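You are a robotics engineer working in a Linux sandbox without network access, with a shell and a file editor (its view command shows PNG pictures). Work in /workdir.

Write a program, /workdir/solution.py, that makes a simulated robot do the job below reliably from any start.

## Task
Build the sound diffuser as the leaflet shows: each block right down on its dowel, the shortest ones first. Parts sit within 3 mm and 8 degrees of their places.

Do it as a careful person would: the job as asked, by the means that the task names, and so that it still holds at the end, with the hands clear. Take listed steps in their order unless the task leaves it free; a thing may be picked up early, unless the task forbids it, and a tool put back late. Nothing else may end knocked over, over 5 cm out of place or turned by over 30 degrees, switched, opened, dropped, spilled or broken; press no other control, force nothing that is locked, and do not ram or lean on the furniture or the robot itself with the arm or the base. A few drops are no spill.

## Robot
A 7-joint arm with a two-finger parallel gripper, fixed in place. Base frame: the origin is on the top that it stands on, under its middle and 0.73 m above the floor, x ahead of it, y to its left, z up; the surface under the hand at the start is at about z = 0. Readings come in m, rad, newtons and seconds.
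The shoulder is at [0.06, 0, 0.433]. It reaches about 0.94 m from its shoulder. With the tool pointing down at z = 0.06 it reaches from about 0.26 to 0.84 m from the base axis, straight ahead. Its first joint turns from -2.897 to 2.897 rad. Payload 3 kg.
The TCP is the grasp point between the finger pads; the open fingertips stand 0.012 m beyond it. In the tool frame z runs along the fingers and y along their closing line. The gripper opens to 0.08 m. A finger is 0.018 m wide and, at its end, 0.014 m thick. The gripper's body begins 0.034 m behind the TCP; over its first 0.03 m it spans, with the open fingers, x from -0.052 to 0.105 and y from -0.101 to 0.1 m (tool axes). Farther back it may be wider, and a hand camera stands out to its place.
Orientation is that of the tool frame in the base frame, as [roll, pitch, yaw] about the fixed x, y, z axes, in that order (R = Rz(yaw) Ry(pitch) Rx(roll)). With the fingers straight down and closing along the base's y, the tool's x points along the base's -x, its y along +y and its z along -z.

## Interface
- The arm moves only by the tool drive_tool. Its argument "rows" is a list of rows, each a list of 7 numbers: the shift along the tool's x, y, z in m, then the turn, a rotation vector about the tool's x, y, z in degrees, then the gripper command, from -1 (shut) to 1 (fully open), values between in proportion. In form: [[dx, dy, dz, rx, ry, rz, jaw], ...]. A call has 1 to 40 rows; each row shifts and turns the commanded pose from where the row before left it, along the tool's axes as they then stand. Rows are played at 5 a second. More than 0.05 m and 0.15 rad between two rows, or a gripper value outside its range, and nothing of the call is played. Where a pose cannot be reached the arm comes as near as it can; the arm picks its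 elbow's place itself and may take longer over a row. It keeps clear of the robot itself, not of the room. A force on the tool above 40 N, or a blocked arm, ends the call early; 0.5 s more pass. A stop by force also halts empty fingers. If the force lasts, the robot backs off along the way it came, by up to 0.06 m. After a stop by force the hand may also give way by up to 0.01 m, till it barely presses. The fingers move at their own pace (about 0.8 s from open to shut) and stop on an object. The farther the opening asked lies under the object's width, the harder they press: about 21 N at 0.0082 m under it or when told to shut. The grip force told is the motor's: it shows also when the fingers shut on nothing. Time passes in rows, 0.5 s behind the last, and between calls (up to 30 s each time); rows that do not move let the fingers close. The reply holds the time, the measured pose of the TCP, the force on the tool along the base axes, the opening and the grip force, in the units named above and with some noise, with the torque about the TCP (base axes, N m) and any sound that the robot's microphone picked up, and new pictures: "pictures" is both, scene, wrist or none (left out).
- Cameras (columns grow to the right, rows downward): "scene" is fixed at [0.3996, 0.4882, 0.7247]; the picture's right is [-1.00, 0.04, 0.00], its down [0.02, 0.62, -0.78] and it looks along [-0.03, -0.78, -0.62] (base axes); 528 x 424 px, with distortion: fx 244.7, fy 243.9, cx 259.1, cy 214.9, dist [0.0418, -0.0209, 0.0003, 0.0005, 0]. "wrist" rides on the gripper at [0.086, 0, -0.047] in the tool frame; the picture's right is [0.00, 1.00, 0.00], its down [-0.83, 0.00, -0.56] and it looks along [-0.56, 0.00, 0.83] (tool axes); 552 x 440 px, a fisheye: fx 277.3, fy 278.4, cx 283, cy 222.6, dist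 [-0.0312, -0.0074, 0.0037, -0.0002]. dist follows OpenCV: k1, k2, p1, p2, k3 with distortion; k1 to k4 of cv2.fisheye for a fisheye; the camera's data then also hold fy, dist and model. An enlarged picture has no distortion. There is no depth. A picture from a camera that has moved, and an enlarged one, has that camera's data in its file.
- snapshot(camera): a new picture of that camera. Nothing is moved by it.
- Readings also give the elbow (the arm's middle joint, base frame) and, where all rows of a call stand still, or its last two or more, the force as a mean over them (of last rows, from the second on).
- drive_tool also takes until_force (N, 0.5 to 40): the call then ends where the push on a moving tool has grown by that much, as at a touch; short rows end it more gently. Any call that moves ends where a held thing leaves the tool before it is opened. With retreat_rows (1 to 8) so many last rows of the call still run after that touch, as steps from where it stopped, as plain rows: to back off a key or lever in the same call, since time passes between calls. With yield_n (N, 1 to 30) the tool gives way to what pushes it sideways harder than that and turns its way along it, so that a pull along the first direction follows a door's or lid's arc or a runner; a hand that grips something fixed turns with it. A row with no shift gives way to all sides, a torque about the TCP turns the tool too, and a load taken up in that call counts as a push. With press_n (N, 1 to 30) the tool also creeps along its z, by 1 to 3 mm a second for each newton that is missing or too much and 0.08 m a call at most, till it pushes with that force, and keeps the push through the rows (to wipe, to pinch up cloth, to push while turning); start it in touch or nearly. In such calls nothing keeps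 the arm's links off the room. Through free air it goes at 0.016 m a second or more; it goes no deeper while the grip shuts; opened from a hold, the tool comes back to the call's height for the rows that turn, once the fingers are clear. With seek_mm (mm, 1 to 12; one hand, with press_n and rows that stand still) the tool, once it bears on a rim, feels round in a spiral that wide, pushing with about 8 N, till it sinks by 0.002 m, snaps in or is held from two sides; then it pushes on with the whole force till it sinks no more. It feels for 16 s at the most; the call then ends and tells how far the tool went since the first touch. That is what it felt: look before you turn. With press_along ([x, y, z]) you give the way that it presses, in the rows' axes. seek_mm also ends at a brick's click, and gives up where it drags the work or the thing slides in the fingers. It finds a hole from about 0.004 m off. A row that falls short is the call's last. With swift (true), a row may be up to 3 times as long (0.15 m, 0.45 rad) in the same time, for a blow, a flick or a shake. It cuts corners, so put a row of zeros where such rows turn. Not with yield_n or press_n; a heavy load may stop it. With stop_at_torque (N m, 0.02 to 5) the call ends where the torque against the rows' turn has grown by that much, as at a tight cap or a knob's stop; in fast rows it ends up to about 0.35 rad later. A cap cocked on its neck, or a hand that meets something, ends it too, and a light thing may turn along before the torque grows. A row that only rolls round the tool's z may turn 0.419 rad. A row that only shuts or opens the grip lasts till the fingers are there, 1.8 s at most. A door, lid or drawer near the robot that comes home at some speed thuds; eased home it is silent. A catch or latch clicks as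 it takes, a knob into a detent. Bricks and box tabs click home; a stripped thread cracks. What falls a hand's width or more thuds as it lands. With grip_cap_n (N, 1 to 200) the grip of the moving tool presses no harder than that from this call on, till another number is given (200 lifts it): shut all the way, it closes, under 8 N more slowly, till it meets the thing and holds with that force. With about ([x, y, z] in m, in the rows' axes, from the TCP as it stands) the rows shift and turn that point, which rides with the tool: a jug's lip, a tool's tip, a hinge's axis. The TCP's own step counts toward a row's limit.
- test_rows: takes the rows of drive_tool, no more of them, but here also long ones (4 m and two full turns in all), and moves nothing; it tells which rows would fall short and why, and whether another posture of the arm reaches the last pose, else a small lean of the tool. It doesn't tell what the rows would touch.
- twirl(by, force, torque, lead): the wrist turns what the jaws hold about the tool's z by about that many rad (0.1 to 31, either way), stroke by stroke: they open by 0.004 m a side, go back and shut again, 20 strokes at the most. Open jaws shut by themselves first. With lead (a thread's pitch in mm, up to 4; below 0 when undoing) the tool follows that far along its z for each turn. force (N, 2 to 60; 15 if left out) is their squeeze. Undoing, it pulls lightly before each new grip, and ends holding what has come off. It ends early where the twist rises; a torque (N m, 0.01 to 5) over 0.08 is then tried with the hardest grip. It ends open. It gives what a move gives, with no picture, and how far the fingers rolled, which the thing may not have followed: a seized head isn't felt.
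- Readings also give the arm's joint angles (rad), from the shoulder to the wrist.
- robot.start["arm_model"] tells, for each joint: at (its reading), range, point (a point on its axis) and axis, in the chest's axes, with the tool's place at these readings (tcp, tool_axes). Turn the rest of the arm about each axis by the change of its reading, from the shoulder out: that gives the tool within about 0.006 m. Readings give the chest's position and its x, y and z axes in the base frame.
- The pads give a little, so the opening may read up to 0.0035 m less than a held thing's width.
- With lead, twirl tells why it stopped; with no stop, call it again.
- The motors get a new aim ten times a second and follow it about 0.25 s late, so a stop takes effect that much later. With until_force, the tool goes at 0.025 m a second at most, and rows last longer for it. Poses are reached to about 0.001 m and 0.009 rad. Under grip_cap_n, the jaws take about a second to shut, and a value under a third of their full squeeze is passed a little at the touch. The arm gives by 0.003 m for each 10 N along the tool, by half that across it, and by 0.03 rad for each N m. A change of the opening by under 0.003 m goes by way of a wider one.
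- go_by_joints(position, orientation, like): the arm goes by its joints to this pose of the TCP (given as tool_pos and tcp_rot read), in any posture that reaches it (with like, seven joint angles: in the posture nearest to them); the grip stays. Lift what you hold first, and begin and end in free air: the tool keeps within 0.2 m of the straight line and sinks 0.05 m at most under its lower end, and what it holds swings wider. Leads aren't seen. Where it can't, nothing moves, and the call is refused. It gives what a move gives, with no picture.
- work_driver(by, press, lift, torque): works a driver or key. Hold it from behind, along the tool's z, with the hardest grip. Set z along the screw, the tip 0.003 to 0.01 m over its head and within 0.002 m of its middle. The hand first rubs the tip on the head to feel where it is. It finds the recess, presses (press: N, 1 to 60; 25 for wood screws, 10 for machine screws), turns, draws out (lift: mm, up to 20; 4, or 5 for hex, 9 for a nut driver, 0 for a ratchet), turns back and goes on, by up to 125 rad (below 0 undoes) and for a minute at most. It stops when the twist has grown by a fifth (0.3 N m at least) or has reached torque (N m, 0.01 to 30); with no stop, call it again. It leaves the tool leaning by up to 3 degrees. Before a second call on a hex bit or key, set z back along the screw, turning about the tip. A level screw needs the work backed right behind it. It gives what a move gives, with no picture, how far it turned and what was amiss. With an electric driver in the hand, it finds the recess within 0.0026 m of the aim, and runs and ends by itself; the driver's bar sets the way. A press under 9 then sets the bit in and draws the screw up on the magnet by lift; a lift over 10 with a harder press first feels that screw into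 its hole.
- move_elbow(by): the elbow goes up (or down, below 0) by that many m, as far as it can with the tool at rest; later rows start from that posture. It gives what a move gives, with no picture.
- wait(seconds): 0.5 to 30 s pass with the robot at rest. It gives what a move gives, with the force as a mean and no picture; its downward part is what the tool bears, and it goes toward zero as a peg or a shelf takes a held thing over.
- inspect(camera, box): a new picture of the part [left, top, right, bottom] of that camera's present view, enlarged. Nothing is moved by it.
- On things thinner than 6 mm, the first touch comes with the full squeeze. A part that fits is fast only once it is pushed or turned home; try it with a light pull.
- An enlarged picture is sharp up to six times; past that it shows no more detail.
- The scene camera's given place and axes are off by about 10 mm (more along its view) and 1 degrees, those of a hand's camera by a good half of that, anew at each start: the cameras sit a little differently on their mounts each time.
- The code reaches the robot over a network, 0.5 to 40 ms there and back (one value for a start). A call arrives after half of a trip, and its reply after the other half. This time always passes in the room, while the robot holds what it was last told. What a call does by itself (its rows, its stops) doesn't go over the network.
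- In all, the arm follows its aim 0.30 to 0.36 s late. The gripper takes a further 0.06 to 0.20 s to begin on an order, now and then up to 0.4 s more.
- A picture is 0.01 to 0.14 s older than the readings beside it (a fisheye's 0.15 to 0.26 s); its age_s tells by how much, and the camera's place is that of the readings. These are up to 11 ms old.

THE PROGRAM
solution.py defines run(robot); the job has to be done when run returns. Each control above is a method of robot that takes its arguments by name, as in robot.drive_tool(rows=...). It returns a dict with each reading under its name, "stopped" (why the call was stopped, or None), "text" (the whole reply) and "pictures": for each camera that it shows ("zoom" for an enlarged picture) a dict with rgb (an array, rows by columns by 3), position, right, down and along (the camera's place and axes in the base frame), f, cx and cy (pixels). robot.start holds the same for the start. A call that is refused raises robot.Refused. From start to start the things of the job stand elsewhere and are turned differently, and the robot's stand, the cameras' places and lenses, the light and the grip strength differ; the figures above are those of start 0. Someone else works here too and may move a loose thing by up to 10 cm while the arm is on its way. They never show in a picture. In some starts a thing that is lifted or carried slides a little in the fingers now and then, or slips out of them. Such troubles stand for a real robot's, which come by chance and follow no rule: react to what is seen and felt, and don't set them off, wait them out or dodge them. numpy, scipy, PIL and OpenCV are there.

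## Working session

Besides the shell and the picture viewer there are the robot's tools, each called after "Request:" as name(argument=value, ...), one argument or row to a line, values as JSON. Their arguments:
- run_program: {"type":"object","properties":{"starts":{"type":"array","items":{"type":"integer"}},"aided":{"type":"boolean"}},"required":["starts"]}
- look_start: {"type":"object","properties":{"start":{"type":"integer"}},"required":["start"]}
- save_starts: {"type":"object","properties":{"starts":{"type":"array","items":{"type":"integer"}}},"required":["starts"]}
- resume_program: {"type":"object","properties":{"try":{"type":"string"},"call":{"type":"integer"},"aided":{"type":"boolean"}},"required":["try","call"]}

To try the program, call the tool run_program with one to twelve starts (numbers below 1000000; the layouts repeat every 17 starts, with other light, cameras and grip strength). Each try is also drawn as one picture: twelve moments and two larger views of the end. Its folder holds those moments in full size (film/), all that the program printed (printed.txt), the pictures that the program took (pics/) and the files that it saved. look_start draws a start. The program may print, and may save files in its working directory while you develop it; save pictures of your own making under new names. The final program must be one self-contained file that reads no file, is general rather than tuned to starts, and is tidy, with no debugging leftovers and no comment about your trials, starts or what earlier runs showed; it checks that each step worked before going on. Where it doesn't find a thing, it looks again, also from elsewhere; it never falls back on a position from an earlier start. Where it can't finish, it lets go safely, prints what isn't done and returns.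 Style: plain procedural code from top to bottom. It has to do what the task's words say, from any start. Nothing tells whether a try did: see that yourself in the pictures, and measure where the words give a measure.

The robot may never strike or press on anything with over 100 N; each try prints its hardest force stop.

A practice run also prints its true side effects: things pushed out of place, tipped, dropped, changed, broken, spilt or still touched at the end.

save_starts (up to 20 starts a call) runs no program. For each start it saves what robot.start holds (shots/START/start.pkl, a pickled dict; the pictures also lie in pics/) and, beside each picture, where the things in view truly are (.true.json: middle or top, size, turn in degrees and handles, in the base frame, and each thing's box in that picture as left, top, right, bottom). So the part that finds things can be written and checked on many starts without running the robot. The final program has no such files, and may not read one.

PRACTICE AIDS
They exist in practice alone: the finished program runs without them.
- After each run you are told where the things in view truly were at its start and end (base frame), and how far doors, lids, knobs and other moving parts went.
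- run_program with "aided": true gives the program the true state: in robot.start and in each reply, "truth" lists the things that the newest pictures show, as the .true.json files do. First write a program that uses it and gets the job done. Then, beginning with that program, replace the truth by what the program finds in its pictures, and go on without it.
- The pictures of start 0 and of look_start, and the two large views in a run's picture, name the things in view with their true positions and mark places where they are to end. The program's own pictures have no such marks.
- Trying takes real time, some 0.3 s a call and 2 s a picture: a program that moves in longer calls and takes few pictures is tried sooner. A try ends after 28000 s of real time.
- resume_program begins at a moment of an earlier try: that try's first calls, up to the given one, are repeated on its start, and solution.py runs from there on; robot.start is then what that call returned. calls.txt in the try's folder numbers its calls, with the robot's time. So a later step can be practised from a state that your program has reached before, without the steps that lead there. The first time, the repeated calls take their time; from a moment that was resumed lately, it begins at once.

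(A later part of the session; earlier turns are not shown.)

```bash
cd /workdir && cat src/p1.py src/p4.py
```

```text
"""Builds the sound diffuser: reads the leaflet, then sets each block on its dowel, shortest first."""
from functools import lru_cache

import cv2
import numpy as np
from scipy.sparse import csr_matrix
from scipy.sparse.csgraph import dijkstra
from scipy.spatial.distance import cdist
from scipy.spatial.transform import Rotation

# The kit, in metres.
HEIGHT = {"cream": 0.030, "teal": 0.055, "orange": 0.080, "brown": 0.105}
SIDE = 0.038
BEVEL = 0.00025
PITCH = 0.040
PLATE_SIDE = 0.168
PLATE_THICK = 0.018
DOWEL_HEIGHT = 0.015
DOWEL_WIDTH = 0.008
DOT_RADIUS = 0.0135
BOARD = np.array([0.800, 0.205, 0.009])
STOP_TOP = 0.021
MAP_SIDE = 0.105
MAP_HEIGHT = 0.062
LEAFLET_LEAN = 0.273

# How many steps may go by without one more block being set.
PATIENCE = 14

X, Y, Z = np.eye(3)

# What is known during a run: the latest readings, the things and their poses, the pattern and what is built of it.
S = {}


class Trouble(Exception):
    """A step did not work out as planned."""


class Refusal(Trouble):
    """The robot would not make a move."""


# ---------------------------------------------------------------- geometry

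def turn(vector):
    return Rotation.from_rotvec(vector).as_matrix()


def turn_between(start, end):
    """Rotation vector, in base axes, that takes one orientation to the other."""
    return Rotation.from_matrix(end @ np.swapaxes(start, -1, -2)).as_rotvec()


def unit(vector):
    return vector / (np.linalg.norm(vector, axis=-1, keepdims=True) + 1e-12)


def box(low, high):
    """A box as five rows: its middle, its three axes and its half sizes."""
    low, high = np.array(low, float), np.array(high, float)
    return np.vstack([(low + high) / 2, np.eye(3), np.abs(high - low) / 2])


def placed(boxes, p, R):
    """Boxes given in a body's frame, at one pose or at a stack of poses of that body."""
    boxes = np.asarray(boxes)
    rows = boxes[:, :4] @ np.swapaxes(R, -1, -2)[..., None, :, :]
    rows[..., 0, :] += np.asarray(p)[..., None, :]
    return np.concatenate([rows, np.broadcast_to(boxes[:, 4:], rows[..., :1, :].shape)], -2)


def grown(boxes, by):
    boxes = np.array(boxes)
    boxes[..., 4, :] += by
    return boxes


def hand_boxes(width):
    """Fingers, body, cable box, camera and last link, in the tool frame."""
    half = width / 2
    parts = [box([-0.009, s * half, -0.010], [0.009, s * (half + 0.015), 0.012]) for s in (1, -1)]
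    parts += [box([-0.011, s * half, -0.036], [0.011, s * (half + 0.027), -0.010]) for s in (1, -1)]
    return np.array(parts + [
        box([-0.024, -0.102, -0.075], [0.024, 0.102, -0.034]),
        box([-0.032, -0.102, -0.125], [0.032, 0.102, -0.060]),
        box([-0.053, -0.018, -0.090], [-0.024, 0.018, -0.047]),
        box([0.072, -0.020, -0.092], [0.110, 0.020, -0.046]),
        box([0.024, -0.020, -0.102], [0.085, 0.020, -0.068]),
        box([-0.050, -0.050, -0.275], [0.050, 0.050, -0.100])])


CAMERA_IN_HAND = np.array([0.086, 0, -0.047])

# The robot's own stand, foot and column.
STAND = np.array([
    box([-0.215, -0.130, 0.070], [0.145, 0.130, 0.100]),
    box([-0.100, -0.095, 0.100], [0.135, 0.095, 0.240]),
    box([-0.010, -0.070, 0.240], [0.130, 0.070, 0.500])])


def body_boxes(kind):
    """A block about its middle, hole towards -z; the plate about the middle of its top."""
    if kind == "plate":
        half = PLATE_SIDE / 2
        return box([-half, -half, -PLATE_THICK], [half, half, 0])[None]
    if kind == "leaflet":
        return box([-0.335, -0.067, -0.003], [0.089, 0.245, 0])[None]
    half = np.array([SIDE, SIDE, HEIGHT[kind]]) / 2
    return box(-half, half)[None]


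def solid(thing):
    return placed(body_boxes(thing["kind"]), thing["p"], thing["R"])


def apart_from(thing):
    return [other for other in S["things"] if other is not thing]


def is_known(thing):
    return len(apart_from(thing)) < len(S["things"])


def loose_blocks():
    return [thing for thing in S["things"] if thing["kind"] in HEIGHT and "cell" not in thing]


def cell_place(cell):
    """Middle of a cell in the frame of the plate, with rows and columns as on the leaflet."""
    return np.array([cell[1] - 1.5, 1.5 - cell[0], 0]) * PITCH


def crosses(eye, points, boxes):
    """Whether the line of sight to each point passes through one of the boxes."""
    if len(boxes) == 0:
        return np.zeros(points.shape[:-1], bool)
    axes, half = boxes[:, 1:4], boxes[:, 4]
    start = np.einsum("bij,bj->bi", axes, eye - boxes[:, 0])
    way = np.einsum("bij,...j->...bi", axes, points - eye) + 1e-12
    first, second = (-half - start) / way, (half - start) / way
    enter, leave = np.minimum(first, second).max(-1), np.maximum(first, second).min(-1)
    return ((enter < leave) & (leave > 0) & (enter < 1)).any(-1)


# ---------------------------------------------------------------- the arm's kinematics and its clearance

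def learn_arm(start):
    model, chest = start["arm_model"], np.array(start["chest position"])
    S["arm"] = {"at": np.array(model["at"]), "range": np.array(model["range"]),
                "points": np.array(model["point"]) + chest, "axes": unit(np.array(model["axis"])),
                "p": np.array(model["tcp"]) + chest, "R": Rotation.from_matrix(model["tool_axes"]).as_matrix().T}
    S["pivot"] = S["arm"]["points"][0] * [1, 1, 0]


def forward(q):
    """For rows of joint angles: the tool's place and axes, and each joint's point and axis."""
    arm = S["arm"]
    R, shift, points, axes = np.tile(np.eye(3), (len(q), 1, 1)), np.zeros((len(q), 3)), [], []
    for point, axis, angle in zip(arm["points"], arm["axes"], (q - arm["at"]).T[..., None, None]):
        points.append(R @ point + shift)
        axes.append(R @ axis)
        cross = np.cross(np.eye(3), axis)
        R = R @ (np.eye(3) + np.sin(angle) * cross + (1 - np.cos(angle)) * (cross @ cross))
        shift = points[-1] - R @ point
    return R @ arm["p"] + shift, R @ arm["R"], np.stack(points, 1), np.stack(axes, 1)


def inverse(p, R, seeds, rounds=40):
    """Joint angles near the seeds for rows of tool poses, kept off the joints' ends, and which rows were reached."""
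    low, high = S["arm"]["range"].T + [[0.03], [-0.03]]
    q, reached = np.clip(seeds, low, high), np.zeros(len(seeds), bool)
    for _ in range(rounds):
        rest = np.flatnonzero(~reached)
        if len(rest) == 0:
            break
        place, axes, points, spins = forward(q[rest])
        miss = np.hstack([p[rest] - place, 0.3 * turn_between(axes, R[rest])])
        reached[rest] = np.linalg.norm(miss, axis=1) < 2e-4
        slopes = np.concatenate([np.cross(spins, place[:, None] - points), 0.3 * spins], 2)
        for _ in range(2):
            damped = slopes.swapaxes(1, 2) @ slopes + 2e-4 * np.eye(6)
            step = (slopes @ np.linalg.solve(damped, miss[..., None]))[..., 0]
            slopes[((q[rest] <= low) & (step < 0)) | ((q[rest] >= high) & (step > 0))] = 0
        q[rest] = np.clip(q[rest] + step / np.maximum(np.abs(step).max(1, keepdims=True) / 0.4, 1), low, high)
    return q, reached


def bearing(p):
    return np.arctan2(p[..., 1], p[..., 0] - S["pivot"][0])


def distance_out(p):
    return np.linalg.norm((p - S["pivot"])[..., :2], axis=-1)


def plain_posture(p, R):
    """Rough joint angles for rows of tool poses, with the elbow up and the whole arm in one upright plane."""
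    q = np.tile([0, -0.1, 0, 2.7, 0, 0.6, 0], (len(p), 1))
    q[:, 0] = bearing(p)
    middle = S["arm"]["range"][6].mean()
    q[:, 6] = (q[:, 0] - np.arctan2(-R[:, 0, 1], R[:, 1, 1]) - middle + np.pi) % (2 * np.pi) - np.pi + middle
    return q


def gaps(first, second):
    """For pairs of boxes, the widest gap along any axis that could part them; below zero where they overlap."""
    a, b = first[:, 4], second[:, 4]
    apart = np.einsum("nij,nj->ni", first[:, 1:4], second[:, 0] - first[:, 0])
    cosine = first[:, 1:4] @ second[:, 1:4].swapaxes(1, 2)
    size = np.abs(cosine)
    by_first = np.abs(apart) - a - np.einsum("nij,nj->ni", size, b)
    by_second = np.abs(np.einsum("nij,ni->nj", cosine, apart)) - b - np.einsum("nij,ni->nj", size, a)
    i, k = [1, 2, 0], [2, 0, 1]
    by_edges = (np.abs(apart[:, k, None] * cosine[:, i] - apart[:, i, None] * cosine[:, k])
                - a[:, i, None] * size[:, k] - a[:, k, None] * size[:, i]
                - b[:, None, i] * size[:, :, k] - b[:, None, k] * size[:, :, i])
    by_edges /= np.sqrt(np.maximum(1 - size ** 2, 1e-3))
    return np.maximum(np.maximum(by_first, by_second).max(1), np.where(size < 0.9995, by_edges, -1).max((1, 2)))


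def point_gaps(points, boxes):
    """Distance from each point to each box."""
    local = points @ boxes[:, 1:4].reshape(-1, 3).T - np.einsum("bij,bj->bi", boxes[:, 1:4], boxes[:, 0]).ravel()
    beyond = np.maximum(np.abs(local) - boxes[:, 4].ravel(), 0).reshape(*points.shape[:-1], len(boxes), 3)
    return np.sqrt(np.einsum("...i,...i", beyond, beyond))


def clearance(parts, p, R, world, enough=0.03):
    """For rows of poses of a body made of boxes, its least gap to the boxes of the world."""
    moving = placed(parts, p, R)
    pose, part, other = np.nonzero(
        point_gaps(moving[:, :, 0], world) < (np.linalg.norm(parts[:, 4], axis=1) + enough)[:, None])
    least = np.full(len(p), enough)
    np.minimum.at(least, pose, gaps(moving[pose, part], world[other]))
    return least


def arm_clearance(q, world):
    """For rows of joint angles, the least gap of the elbow, forearm and wrist, taken as balls."""
    _, _, points, axes = forward(q)
    elbow, wrist, flange, side = points[:, 3], points[:, 4], points[:, 6], axes[:, 5]
    balls = [elbow + (wrist - elbow) * share for share in (0, 0.3, 0.55, 0.8, 1)] + [flange]
    balls += [wrist + (elbow - wrist) * share + side * 0.075 * sign for share in (0, 0.2) for sign in (1, -1)]
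    spaces = point_gaps(np.stack(balls, 1), world) - 0.06
    own = (world[:, None, 0] == STAND[1:, 0]).all(-1).any(-1)
    return np.minimum(spaces[:, :, ~own].min((1, 2)), spaces[:, 3:6, own].min((1, 2), initial=1))


def room():
    """The robot's stand, the desk, the jig, and walls for whatever stands behind the desk and at its ends."""
    inner, outer = PLATE_SIDE / 2 + 0.001, PLATE_SIDE / 2 + 0.012
    stops = [box(np.multiply(signs, low), np.multiply(signs, [outer, outer, STOP_TOP]))
             for signs in ([1, 1, 1], [1, -1, 1], [-1, 1, 1], [-1, -1, 1])
             for low in ([inner, 0.05, 0], [0.05, inner, 0])]
    (left, _), (right, back) = S["desk"]
    walls = [box([-2, back, 0], [2, 2, 2]), box([-2, -2, 0], [left, 2, 2]), box([right, -2, 0], [2, 2, 2])]
    level = [box([-2, -2, -0.2], [2, 2, 0]), box(BOARD * [-0.5, -0.5, 0], BOARD * [0.5, 0.5, 1])]
    return np.concatenate([STAND, placed([*level, *stops, *walls], *S["jig"])])


def from_desk_edge(spots):
    p, R = S["jig"]
    local = (spots[..., :2] - p[:2]) @ R[:2, :2]
    return np.minimum(local - S["desk"][0], S["desk"][1] - local).min(-1)


def bulk(thing):
    """A thing as an obstacle: the plate with its dowels, the leaflet with the prop behind it."""
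    parts = body_boxes(thing["kind"])
    if thing["kind"] == "plate":
        reach = np.array([DOWEL_WIDTH / 2, DOWEL_WIDTH / 2, 0])
        parts = [*parts, *(box(cell_place(cell) - reach, cell_place(cell) + reach + Z * DOWEL_HEIGHT)
                           for cell in S["pattern"] if cell not in S["built"])]
    if thing["kind"] == "leaflet":
        parts = grown(parts, [0, 0, 0.06])
        parts[:, 0, 2] -= 0.06
    return placed(parts, thing["p"], thing["R"])


def obstacles(*skip):
    """Everything to keep clear of, which includes the ground round a place where things are in doubt."""
    parts = [room(), *(bulk(thing) for thing in S["things"] if not any(thing is other for other in skip))]
    if S["doubt"] is not None:
        parts.append(placed(box([-0.19, -0.19, 0], [0.19, 0.19, 0.125])[None], S["doubt"] * [1, 1, 0], S["jig"][1]))
    return np.concatenate(parts)


def load_boxes():
    """The hand and what it holds, in the tool frame."""
    parts = hand_boxes(S["reading"]["gripper_width"])
    held = S["held"]
    return np.concatenate([parts, placed(body_boxes(held["kind"]), *held["in hand"])]) if held else parts


# ---------------------------------------------------------------- routes through free air

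JOINT_REACH = np.array([0.35, 0.35, 0.25, 0.35, 0.15, 0.2, 0.1])


def leaning(bearings, leans, spins):
    """Tool axes that point down and lean back towards the robot; with no spin, the camera is on the robot's side."""
    angles = np.stack(np.broadcast_arrays(bearings, np.pi + leans, spins), -1)
    return Rotation.from_euler("ZYZ", angles).as_matrix()


def around(bearings, radii, heights):
    return S["pivot"] + np.stack(np.broadcast_arrays(radii * np.cos(bearings), radii * np.sin(bearings), heights), -1)


def posture_clearance(q, world):
    """Least gap of arm, hand and load; none where the plate would be carried aslant."""
    p, R, _, _ = forward(q)
    least = np.minimum(clearance(load_boxes(), p, R, world), arm_clearance(q, world))
    if S["held"] and S["held"]["kind"] == "plate":
        least[(R @ S["held"]["in hand"][1])[:, 2, 2] < np.cos(0.12)] = -1
    return least


def from_refused(q):
    """How far each of some postures is from each that the robot has refused, whichever way the arm faces."""
    return np.abs(q[:, None, 1:] - S["refused"][:, 1:]).max(-1)


def stepping_stones(ends, count, world, margin):
    """Random free postures, spread evenly over the ground between two given ones: plain, or part way to either end."""
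    random = S["random"].uniform
    p, R, _, _ = forward(ends)
    which = np.arange(count) % 2
    turns = random(bearing(p).min() - 0.25, bearing(p).max() + 0.25, count)
    places = around(turns, random(0.19, distance_out(p).max() + 0.06, count),
                    p[:, 2].min() + random(0, 1, count) ** 1.5 * (max(p[:, 2].max(), 0.28) + 0.05 - p[:, 2].min()))
    spins = random(ends[:, 6].min() - 0.8, ends[:, 6].max() + 0.8, count)
    axes = leaning(turns, random(0, 0.55, count), spins)
    level = random(0, 1, count) < (1 if S["held"] and S["held"]["kind"] == "plate" else 0.3)
    axes[level] = (turn(np.outer(turns - bearing(p)[which] - spins + ends[which, 6], Z)) @ R[which])[level]
    near = np.arange(count) % 9 == 0
    places[near] = (p[which] + random([-0.05, -0.05, 0], [0.05, 0.05, 0.12], (count, 3)))[near]
    axes[near] = (turn(random(-1, 1, (count, 3)) * [0.15, 0.15, 0.6]) @ R[which])[near]
    free = clearance(load_boxes(), places, axes, world, margin) >= margin
    seeds = plain_posture(places, axes)
    seeds[near] += ((ends[which] - seeds) * random(0.3, 1, (count, 1)))[near]
    q, reached = inverse(places[free], axes[free], seeds[free], 15)
    good = reached & (np.abs(q - seeds[free])[:, [2, 4]].sum(1) < 0.8)
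    q, sectors = q[good], np.where(near, which - 99, turns // 0.15)[free][good]
    q = np.concatenate([ends, *(q[sectors == sector][:count // 150] for sector in np.unique(sectors))])
    return q[(posture_clearance(q, world) > margin) | (np.arange(len(q)) < 2)]


def route(start, goal, margin=0.012):
    """Postures that lead from one to the other in straight joint moves, clear of everything and low with a load."""
    world = obstacles(S["held"])
    nodes = np.array([start, goal])
    room_at = posture_clearance(nodes, world)
    berth = np.minimum(0.9 * from_refused(nodes).min(0), 0.2)

    def is_free(a, b, wanted=margin):
        count = 3 + int(np.abs(nodes[a] - nodes[b]) @ JOINT_REACH / 0.012)
        need = min(wanted, room_at[a] - 0.002, room_at[b] - 0.002)
        line = np.linspace(nodes[a], nodes[b], count)
        sag = forward(line)[0][:, 2]
        if sag.min() < min(sag[0], sag[-1]) - 0.04 or (from_refused(line) < berth).any():
            return False
        return all(posture_clearance(part, world).min() >= need for part in (line[1::3], line))

    if is_free(0, 1) and not (S["held"] and np.abs(start - goal) @ JOINT_REACH > 0.4):
        return [goal]
    for count in (4500 if S["held"] else 2000, 6000, 12000):
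        nodes = stepping_stones(nodes[:2], count, world, margin)
        room_at = posture_clearance(nodes, world)
        length = cdist(nodes * JOINT_REACH, nodes * JOINT_REACH)
        toll = 1 + 0.004 / room_at.clip(0.005)
        if S["held"]:
            p = forward(nodes)[0]
            toll += 6 * (p[:, 2] - p[:2, 2].min()).clip(0) + 20 * (0.12 - from_desk_edge(p)).clip(0)
        cost = (length + 3 * length ** 2 + 0.02) * (toll + toll[:, None])
        near = length <= np.sort(length)[:, min(40, len(nodes) - 1), None]
        near[:2] = length[:2] <= np.sort(length[:2])[:, min(120, len(nodes) - 1), None]
        cost[~(near | near.T)] = 0
        tried = set()
        for _ in range(250):
            before = dijkstra(csr_matrix(cost), indices=1, return_predecessors=True)[1]
            path = [0]
            while before[path[-1]] >= 0:
                path.append(before[path[-1]])
            if len(path) == 1:
                break
            for a, b in zip(path, path[1:]):
                if (a, b) not in tried and not is_free(a, b):
                    cost[a, b] = cost[b, a] = 0
                tried.add((a, b))
            if all(cost[a, b] for a, b in zip(path, path[1:])):
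                kept = [0]
                for here, after in zip(path[1:], path[2:]):
                    if not is_free(kept[-1], after, 1.5 * margin):
                        kept.append(here)
                return [*nodes[kept[1:]], goal]
    return None
```

```bash
cd /workdir && cat src/p5.py
```

```text
# ---------------------------------------------------------------- choosing grips

# Starts for the search of a posture: plain, elbow swung to either side, and wrist turned to either side.
POSTURE_SHIFTS = np.array([[0, 0, 0, 0, 0, 0, 0]] + [
    np.multiply(shift, [sign, 1, sign, 1, sign, 1, sign]) for sign in (1, -1)
    for shift in ([-0.6, 0, 0.7, 0, 0, 0, 0], [0.6, 0.7, 0, 0.2, 1.2, 0, -0.5], [-1.0, 0.6, 1.2, 0.2, -1.2, 0, 1.0])])


def strain_of(q):
    """How awkward rows of postures are: elbow or wrist turned out, joints near their ends, forearm near the body."""
    slack = np.minimum(q - S["arm"]["range"][:, 0], S["arm"]["range"][:, 1] - q)
    cramped = (np.abs(q[:, 4] + 1.1) < 0.6) & (q[:, 3] > 2.75) & (np.abs(q[:, 2]) > 0.5)
    shunned = (from_refused(q) < 0.15).any(1)
    return np.abs(q[:, 2]) + np.abs(q[:, 4]) + 8 * (0.15 - slack).clip(0).sum(1) + 5 * cramped + 10 * shunned


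def tracks(p, R, world):
    """For rows of tool paths, each a few poses: the best posture to begin each in, and its cost."""
    each = len(POSTURE_SHIFTS)
    seeds = (plain_posture(p[:, 0], R[:, 0])[:, None] + POSTURE_SHIFTS).reshape(-1, 7)
    p, R = np.repeat(p, each, 0), np.repeat(R, each, 0)
    first, good = inverse(p[:, 0], R[:, 0], seeds)
    q, cost = first.copy(), np.zeros(len(first))
    for index in range(p.shape[1]):
        rows = np.flatnonzero(good)
        if len(rows):
            after, reached = inverse(p[rows, index], R[rows, index], q[rows], 12)
            good[rows] = reached & (np.abs(after - q[rows]).max(1) < 0.6) & (arm_clearance(after, world) > 0.008)
            q[rows] = after
        cost = np.maximum(cost, strain_of(q))
    cost = np.where(good, cost, np.inf).reshape(-1, each)
    return first.reshape(-1, each, 7)[np.arange(len(cost)), cost.argmin(1)], cost.min(1)


def strokes(p, R, back, world):
    """The same for straight paths to each tool pose from a given offset."""
    return tracks(p[:, None] + np.linspace(1, 0, 4)[:, None] * back[:, None], np.repeat(R[:, None], 4, 1), world)


def grips(block):
    """Ways to take a block from above: tool place, tool axes, the width held, and how awkward each is."""
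    axes, half = block["R"].T, body_boxes(block["kind"])[0, 4]
    rising = np.abs(axes[:, 2]).argmax()
    up = axes[rising] * np.sign(axes[rising, 2])
    lines = [(axes[index], SIDE, 0) for index in (0, 1) if index != rising]
    if rising == 2:
        lines += [(unit(axes[0] + sign * axes[1]), SIDE * 2 ** 0.5, 3) for sign in (1, -1)]
    rows = []
    for line, width, awkward in lines:
        for closing in (line, -line):
            level = np.cross(closing, -up)
            shifts = [] if width > SIDE else [0.006] if rising == 2 else [0.011, half[2] / 2, half[2] - 0.012]
            for lean in np.radians([0, 10, -10, 20, -20, 30, -30, 35, -35, 45, -45, 55, 60]):
                R = np.column_stack([level, closing, -up]) @ turn(Y * lean)
                tips = 0.012 * np.cos(lean) + 0.009 * abs(np.sin(lean))
                for deep in (0.019, 0.0125) if rising == 2 else (0.024, 0.017):
                    for shift in [0, *shifts, *np.negative(shifts)]:
                        p = block["p"] + up * (half[rising] - deep + tips) + level * shift
                        cost = awkward + 1.5 * lean ** 2 + 0.8 * (deep < 0.018) + 9 * abs(shift) ** 0.5
                        rows.append((p, R, width, cost))
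    return [np.array(column) for column in zip(*rows)]


def rough_grips(block, count=4000):
    """Like grips, but with the hand turned and tipped at random, for a block that is hemmed in."""
    p, R, width, cost = grips(block)
    rows = S["random"].choice(np.flatnonzero(width == SIDE), count)
    p, R, cost = p[rows], R[rows], cost[rows]
    skew, tip = S["random"].uniform(-1, 1, (2, count, 1)) * [[[0.8]], [[0.55]]]
    R = turn(Z * skew) @ turn(unit(np.cross(R[:, :, 1], Z)) * tip) @ R
    width = np.where(np.abs(skew[:, 0]) < 0.4, 0.048, 0.062)
    return p + Z * 0.02 * np.abs(tip), R, width, cost + 2 * (skew ** 2 + 2 * tip ** 2)[:, 0]


def stroke_clearance(parts, p, R, world, way=Z, lengths=(0, 0.008, 0.02, 0.035, 0.05)):
    return np.min([clearance(parts, p + way * length, R, world, 0.012) for length in lengths], 0)


def tool_for(in_hand, p, R):
    """The tool pose that brings a held thing to a given pose."""
    axes = R @ np.swapaxes(in_hand[1], -1, -2)
    return p - (axes @ in_hand[0][..., None])[..., 0], axes


def pose_in_hand(thing, p, R):
    back = np.swapaxes(R, -1, -2)
    return (back @ (thing["p"] - p)[..., None])[..., 0], back @ thing["R"]


def way_out(parts, p, R, world, way, least):
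    """The shift along a way that takes a body from a pose into the open, and its least gap from some distance on."""
    lengths = np.arange(least, 0.135, 0.01)
    spaces = clearance(parts, p + np.outer(lengths, way), np.tile(R, (len(lengths), 1, 1)), world, 0.018)
    best = (spaces - lengths * 0.02).argmax()
    return way * lengths[best], spaces[:best + 1].min()


def plan_picks(block, goals, rough=False):
    """Feasible grips on a block after which it can be set down in one of the goal poses, each with its cost."""
    world = obstacles()
    p, R, width, cost = rough_grips(block) if rough else grips(block)
    way = -R[:, :, 2] if rough else np.tile(Z, (len(p), 1))
    opening, space = np.zeros(len(p)), np.full(len(p), -1.0)
    for held in np.unique(width):
        for gape in np.minimum(held + np.array([0.007, 0.012, 0.020]), 0.08):
            rows = np.flatnonzero(width == held)
            rows = rows[clearance(hand_boxes(gape), p[rows], R[rows], world, 0.003) > 0.002]
            found = stroke_clearance(hand_boxes(gape), p[rows], R[rows], world, way[rows])
            better = found > space[rows]
            opening[rows[better]], space[rows[better]] = gape, found[better]
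    cost += 500 * (0.007 - space).clip(0)
    rows = np.flatnonzero(space > 0.002)
    others, in_hand = obstacles(block), pose_in_hand(block, p[rows], R[rows])
    landing = np.full(len(rows), np.inf)
    for goal in goals:
        there, axes = tool_for(in_hand, *goal)
        tilt = np.arccos(np.clip(-axes[:, 2, 2], -1, 1))
        for held in np.unique(width[rows]):
            some = np.flatnonzero((width[rows] == held) & (tilt < 1.4) & (1.5 * tilt ** 2 < landing - 0.01))
            found = clearance(hand_boxes(held + 0.006), there[some], axes[some], others, 0.006)
            toll = np.where(found > 0.0015, 300 * (0.006 - found) + 1.5 * tilt[some] ** 2, np.inf)
            landing[some] = np.minimum(landing[some], toll)
    cost[rows] += landing
    rows = rows[np.isfinite(landing)]
    rows = rows[np.argsort(cost[rows])[:60]]
    if len(rows) == 0:
        return []
    back = np.zeros((len(rows), 3))
    for index, row in enumerate(rows):
        load = placed(body_boxes(block["kind"]), *pose_in_hand(block, p[row], R[row]))
        parts = np.concatenate([hand_boxes(opening[row]), load])
        back[index], least = way_out(parts, p[row], R[row], others, way[row], 0.05)
        scrape = stroke_clearance(load, p[[row]], R[[row]], others, way[row], (0.01, 0.02, 0.035))[0]
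        cost[row] += np.inf if least < 0.001 or scrape < -0.004 else 0
    q, strain = strokes(p[rows], R[rows], back, world)
    return [{"block": block, "in hand": pose_in_hand(block, p[row], R[row]), "width": width[row],
             "opening": opening[row], "back": back[index], "q": q[index], "goals": goals, "rough": rough,
             "cost": cost[row] + strain[index]}
            for index, row in enumerate(rows) if np.isfinite(cost[row] + strain[index])]


def plan_landing(thing, in_hand, width, goals):
    """Of some poses for a thing held so, those it can be lowered into, best first: number, posture above it, cost."""
    world, now = obstacles(thing), np.array(S["reading"]["joint angles"])
    parts = np.concatenate([hand_boxes(width), placed(body_boxes(thing["kind"]), *in_hand)])
    p, R = tool_for(in_hand, *(np.array(column) for column in zip(*goals)))
    space = clearance(hand_boxes(width + 0.005), p, R, world, 0.008)
    rows = np.flatnonzero(space > 0)
    if len(rows) == 0:
        return []
    back = np.array([way_out(parts, p[row], R[row], world, Z, 0.02)[0] for row in rows])
    q, cost = strokes(p[rows], R[rows], back, world)
    cost += 300 * (0.008 - space[rows]) + np.abs(q - now) @ JOINT_REACH
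    return [(rows[index], q[index], cost[index]) for index in np.argsort(cost) if np.isfinite(cost[index])]


def best_pick(choices, rough=False, enough=0.5):
    """Of some blocks, each with its goal poses: the grip that is easiest to take and to set down, if there is one."""
    plans = [plan for block, goals in choices for plan in plan_picks(block, goals, rough)]
    for plan in plans:
        plan["cost"] += S["setbacks"] * S["random"].uniform(0, 0.8)
    best, least = None, np.inf
    for plan in sorted(plans, key=lambda plan: plan["cost"])[:40]:
        if plan["cost"] + enough < least:
            for _, _, cost in plan_landing(plan["block"], plan["in hand"], plan["width"], plan["goals"])[:1]:
                best, least = (plan, plan["cost"] + cost) if plan["cost"] + cost < least else (best, least)
    return best


def plan_view_pose(target, towards, distance, side, lowest):
    """Postures, best first, with the camera on a given side of a point and looking at it."""
    random, count = S["random"], 240
    towards, now = unit(np.array(towards, float)), np.array(S["reading"]["joint angles"])
    back = unit(towards + random.normal(0, 1, (count, 3)) * np.linspace(0.02, 0.3, count)[:, None])
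    across = unit(np.cross(random.normal(0, 1, (count, 3)), back))
    sight = np.stack([np.cross(across, -back), across, -back], -1)
    R = sight @ turn(np.outer(random.uniform(0.2, 0.65, count), Y))
    p = target + back * distance * random.uniform(0.95, 1.15, (count, 1)) - R @ CAMERA_IN_HAND
    q, reached = inverse(p, R, plain_posture(p, R), 25)
    cost = 6 * np.linalg.norm(back - towards, axis=1) + np.abs(q - now) @ JOINT_REACH + strain_of(q)
    world = obstacles(S["held"])
    hidden = crosses(target, p + R @ CAMERA_IN_HAND, world[point_gaps(target, world) > 0.002])
    cost += 3 * hidden - 2 * R[:, :, 0] @ side
    good = reached & (posture_clearance(q, world) > 0.02) & (p[:, 2] > lowest)
    return q[good][np.argsort(cost[good])]


# ---------------------------------------------------------------- choosing where to work

def desk_spots():
    p, R = S["jig"]
    return p + lattice(*(np.arange(low, high, 0.01) for low, high in S["desk"].T)) @ R[:, :2].T


def elbow_room(spots, above, *skip):
    """Level distance from each spot to the nearest thing that stands higher than a given height."""
    world = obstacles(*skip)
    world = world[world[:, 0, 2] + (np.abs(world[:, 1:4, 2]) * world[:, 4]).sum(1) > above]
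    return np.min([point_gaps(spots * [1, 1, 0] + Z * z, world).min(1) for z in (0.02, 0.085)], 0)


def building_site(plate):
    """A place on the desk with room for the plate and for the hand all round it, near the first blocks."""
    spots = desk_spots()
    spots = spots[(off_board(spots) > PLATE_SIDE / 2 + 0.014) & (from_desk_edge(spots) > PLATE_SIDE / 2 + 0.02)
                  & (elbow_room(spots, 0.015, plate) > PLATE_SIDE * 0.75)]
    if len(spots) == 0:
        raise Trouble("there is no free place to build on")
    first = min(loose_blocks(), key=lambda block: HEIGHT[block["kind"]])
    cost = (0.5 * np.linalg.norm(spots - first["p"], axis=1) + 3 * (0.17 - from_desk_edge(spots)).clip(0)
            + 5 * (0.21 - elbow_room(spots, 0.05, plate)).clip(0)
            + 3 * (np.abs(distance_out(spots) - 0.43) - 0.08).clip(0))
    return spots[cost.argmin()] + Z * PLATE_THICK


def parking_spots(block):
    """The best few places, on the desk or the board, where a block can be set down and taken again from any side."""
    spots, size = desk_spots(), np.linalg.norm(body_boxes(block["kind"])[0, 4, 1:]) + 0.004
    spots[:, 2] = np.where(off_board(spots) < 0, BOARD[2], 0)
    beside_plate = np.abs((spots - S["plate"]["p"]) @ S["plate"]["R"][:, :2]).max(1) - PLATE_SIDE / 2
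    spots = spots[(np.abs(off_board(spots)) > size) & (from_desk_edge(spots) > size + 0.03)
                  & (beside_plate > size + 0.02) & (elbow_room(spots, 0.015, block) > size + 0.02)]
    cost = (0.5 * np.linalg.norm(spots - block["p"], axis=1) + 3 * (0.12 - from_desk_edge(spots)).clip(0)
            + 8 * (0.13 - elbow_room(spots, 0.025, block)).clip(0)
            + 3 * (np.abs(distance_out(spots) - 0.43) - 0.1).clip(0))
    return [spot for spot, _, _ in peaks(spots, [0], np.exp(-cost)[None], 4, 0.06)]


def standing_poses(block, spot):
    middle = spot + Z * HEIGHT[block["kind"]] / 2
    return [(middle, turn(Z * angle) @ S["jig"][1]) for angle in np.arange(12) * np.pi / 6]


def unchanged_poses(block, spot):
    """Poses at a spot in which a block is tilted as it is now."""
    height = np.abs(block["R"][2]) @ body_boxes(block["kind"])[0, 4]
    return [(spot + Z * height, turn(Z * angle) @ block["R"]) for angle in np.arange(12) * np.pi / 6]


def lying_poses(block, spot):
    """The ways to lay a block at a spot from which it can be stood up there with one more grip."""
    p, R = block["p"], block["R"]
    found = []
    for _, spin in standing_poses(block, spot):
        block.update(p=spot + Z * SIDE / 2, R=spin @ turn(Y * np.pi / 2))
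        if best_pick([(block, standing_poses(block, spot))], enough=100):
            found += [(block["p"], block["R"] @ turn(Z * quarter * np.pi / 2)) for quarter in range(4)]
    block.update(p=p, R=R)
    return found


def plan_plate_exit(plate):
    """A grip on two dowels, and a way out for the plate: up over the stops, aside from under the stand, up again.

    Returns the posture to begin in and the tool's poses from above the dowels on."""
    world, everything = obstacles(plate), obstacles()
    low, high = np.r_[plate["p"][:2], STOP_TOP + 0.007 + PLATE_THICK], STAND[0, 0, 2] + 0.035 + PLATE_THICK
    low[2] = max(low[2], plate["p"][2] + 0.007)
    slab = body_boxes("plate")
    slab[0, [0, 4], 2] += DOWEL_HEIGHT / 2
    moves = np.array([(*shift, spin) for shift in lattice(*[np.arange(-0.09, 0.091, 0.005)] * 2)
                      for spin in np.radians(np.arange(-45, 46, 7.5))])
    stages = [(share, low[2]) for share in (0, 0.34, 0.67)] + [(1, z) for z in np.linspace(low[2], high, 5)]
    level = turn(Z * heading(plate["R"]))

    def poses(moves, share, z):
        return np.insert(low[:2] + moves[:, :2] * share, 2, z, 1), turn(np.outer(moves[:, 2] * share, Z)) @ level

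    space = np.full(len(moves), 0.015)
    tall = world[world[:, 0, 2] > STOP_TOP]
    for stage in stages[:0:-1]:
        space = np.minimum(space, clearance(slab, *poses(moves, *stage), tall, 0.015))
        moves, space = moves[space > 0.002], space[space > 0.002]
        if len(moves) == 0:
            raise Trouble("the plate has no way out")
    cost = -400 * space + 5 * np.linalg.norm(moves[:, :2], axis=1) + 0.3 * np.abs(moves[:, 2])
    order = np.argsort(cost)[:24]
    path = [poses(moves[order], *stage) for stage in stages]
    options = []
    for diagonal in np.radians([45, 135, 225, 315]):
        for lean in np.radians([0, 10, -10, 20, -20, 28]):
            R = plate["R"] @ leaning(diagonal, lean, 0)
            p = plate["p"] + plate["R"][:, 2] * (0.012 * np.cos(lean) + 0.009 * abs(np.sin(lean)) + 0.002)
            if stroke_clearance(hand_boxes(0.078), p[None], R[None], world)[0] > 0.005:
                tool = [tool_for(pose_in_hand(plate, p, R), *pose) for pose in path]
                least = np.min([clearance(hand_boxes(0.065), *pose, world, 0.012) for pose in tool], 0)
                for row in np.flatnonzero(least > 0.005):
                    options.append(([p + Z * 0.07, p, *(pose[0][row] for pose in tool)],
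                                    [R, R, *(pose[1][row] for pose in tool)],
                                    cost[order[row]] - 300 * least[row] + 2 * lean ** 2))
    if not options:
        raise Trouble("the plate's dowels cannot be gripped")
    p, R, cost = (np.array(column) for column in zip(*options))
    q, strain = tracks(p, R, everything)
    best = (cost + strain).argmin()
    if not np.isfinite(strain[best]):
        raise Trouble("the plate is out of reach")
    return q[best], list(zip(p[best], R[best]))
```

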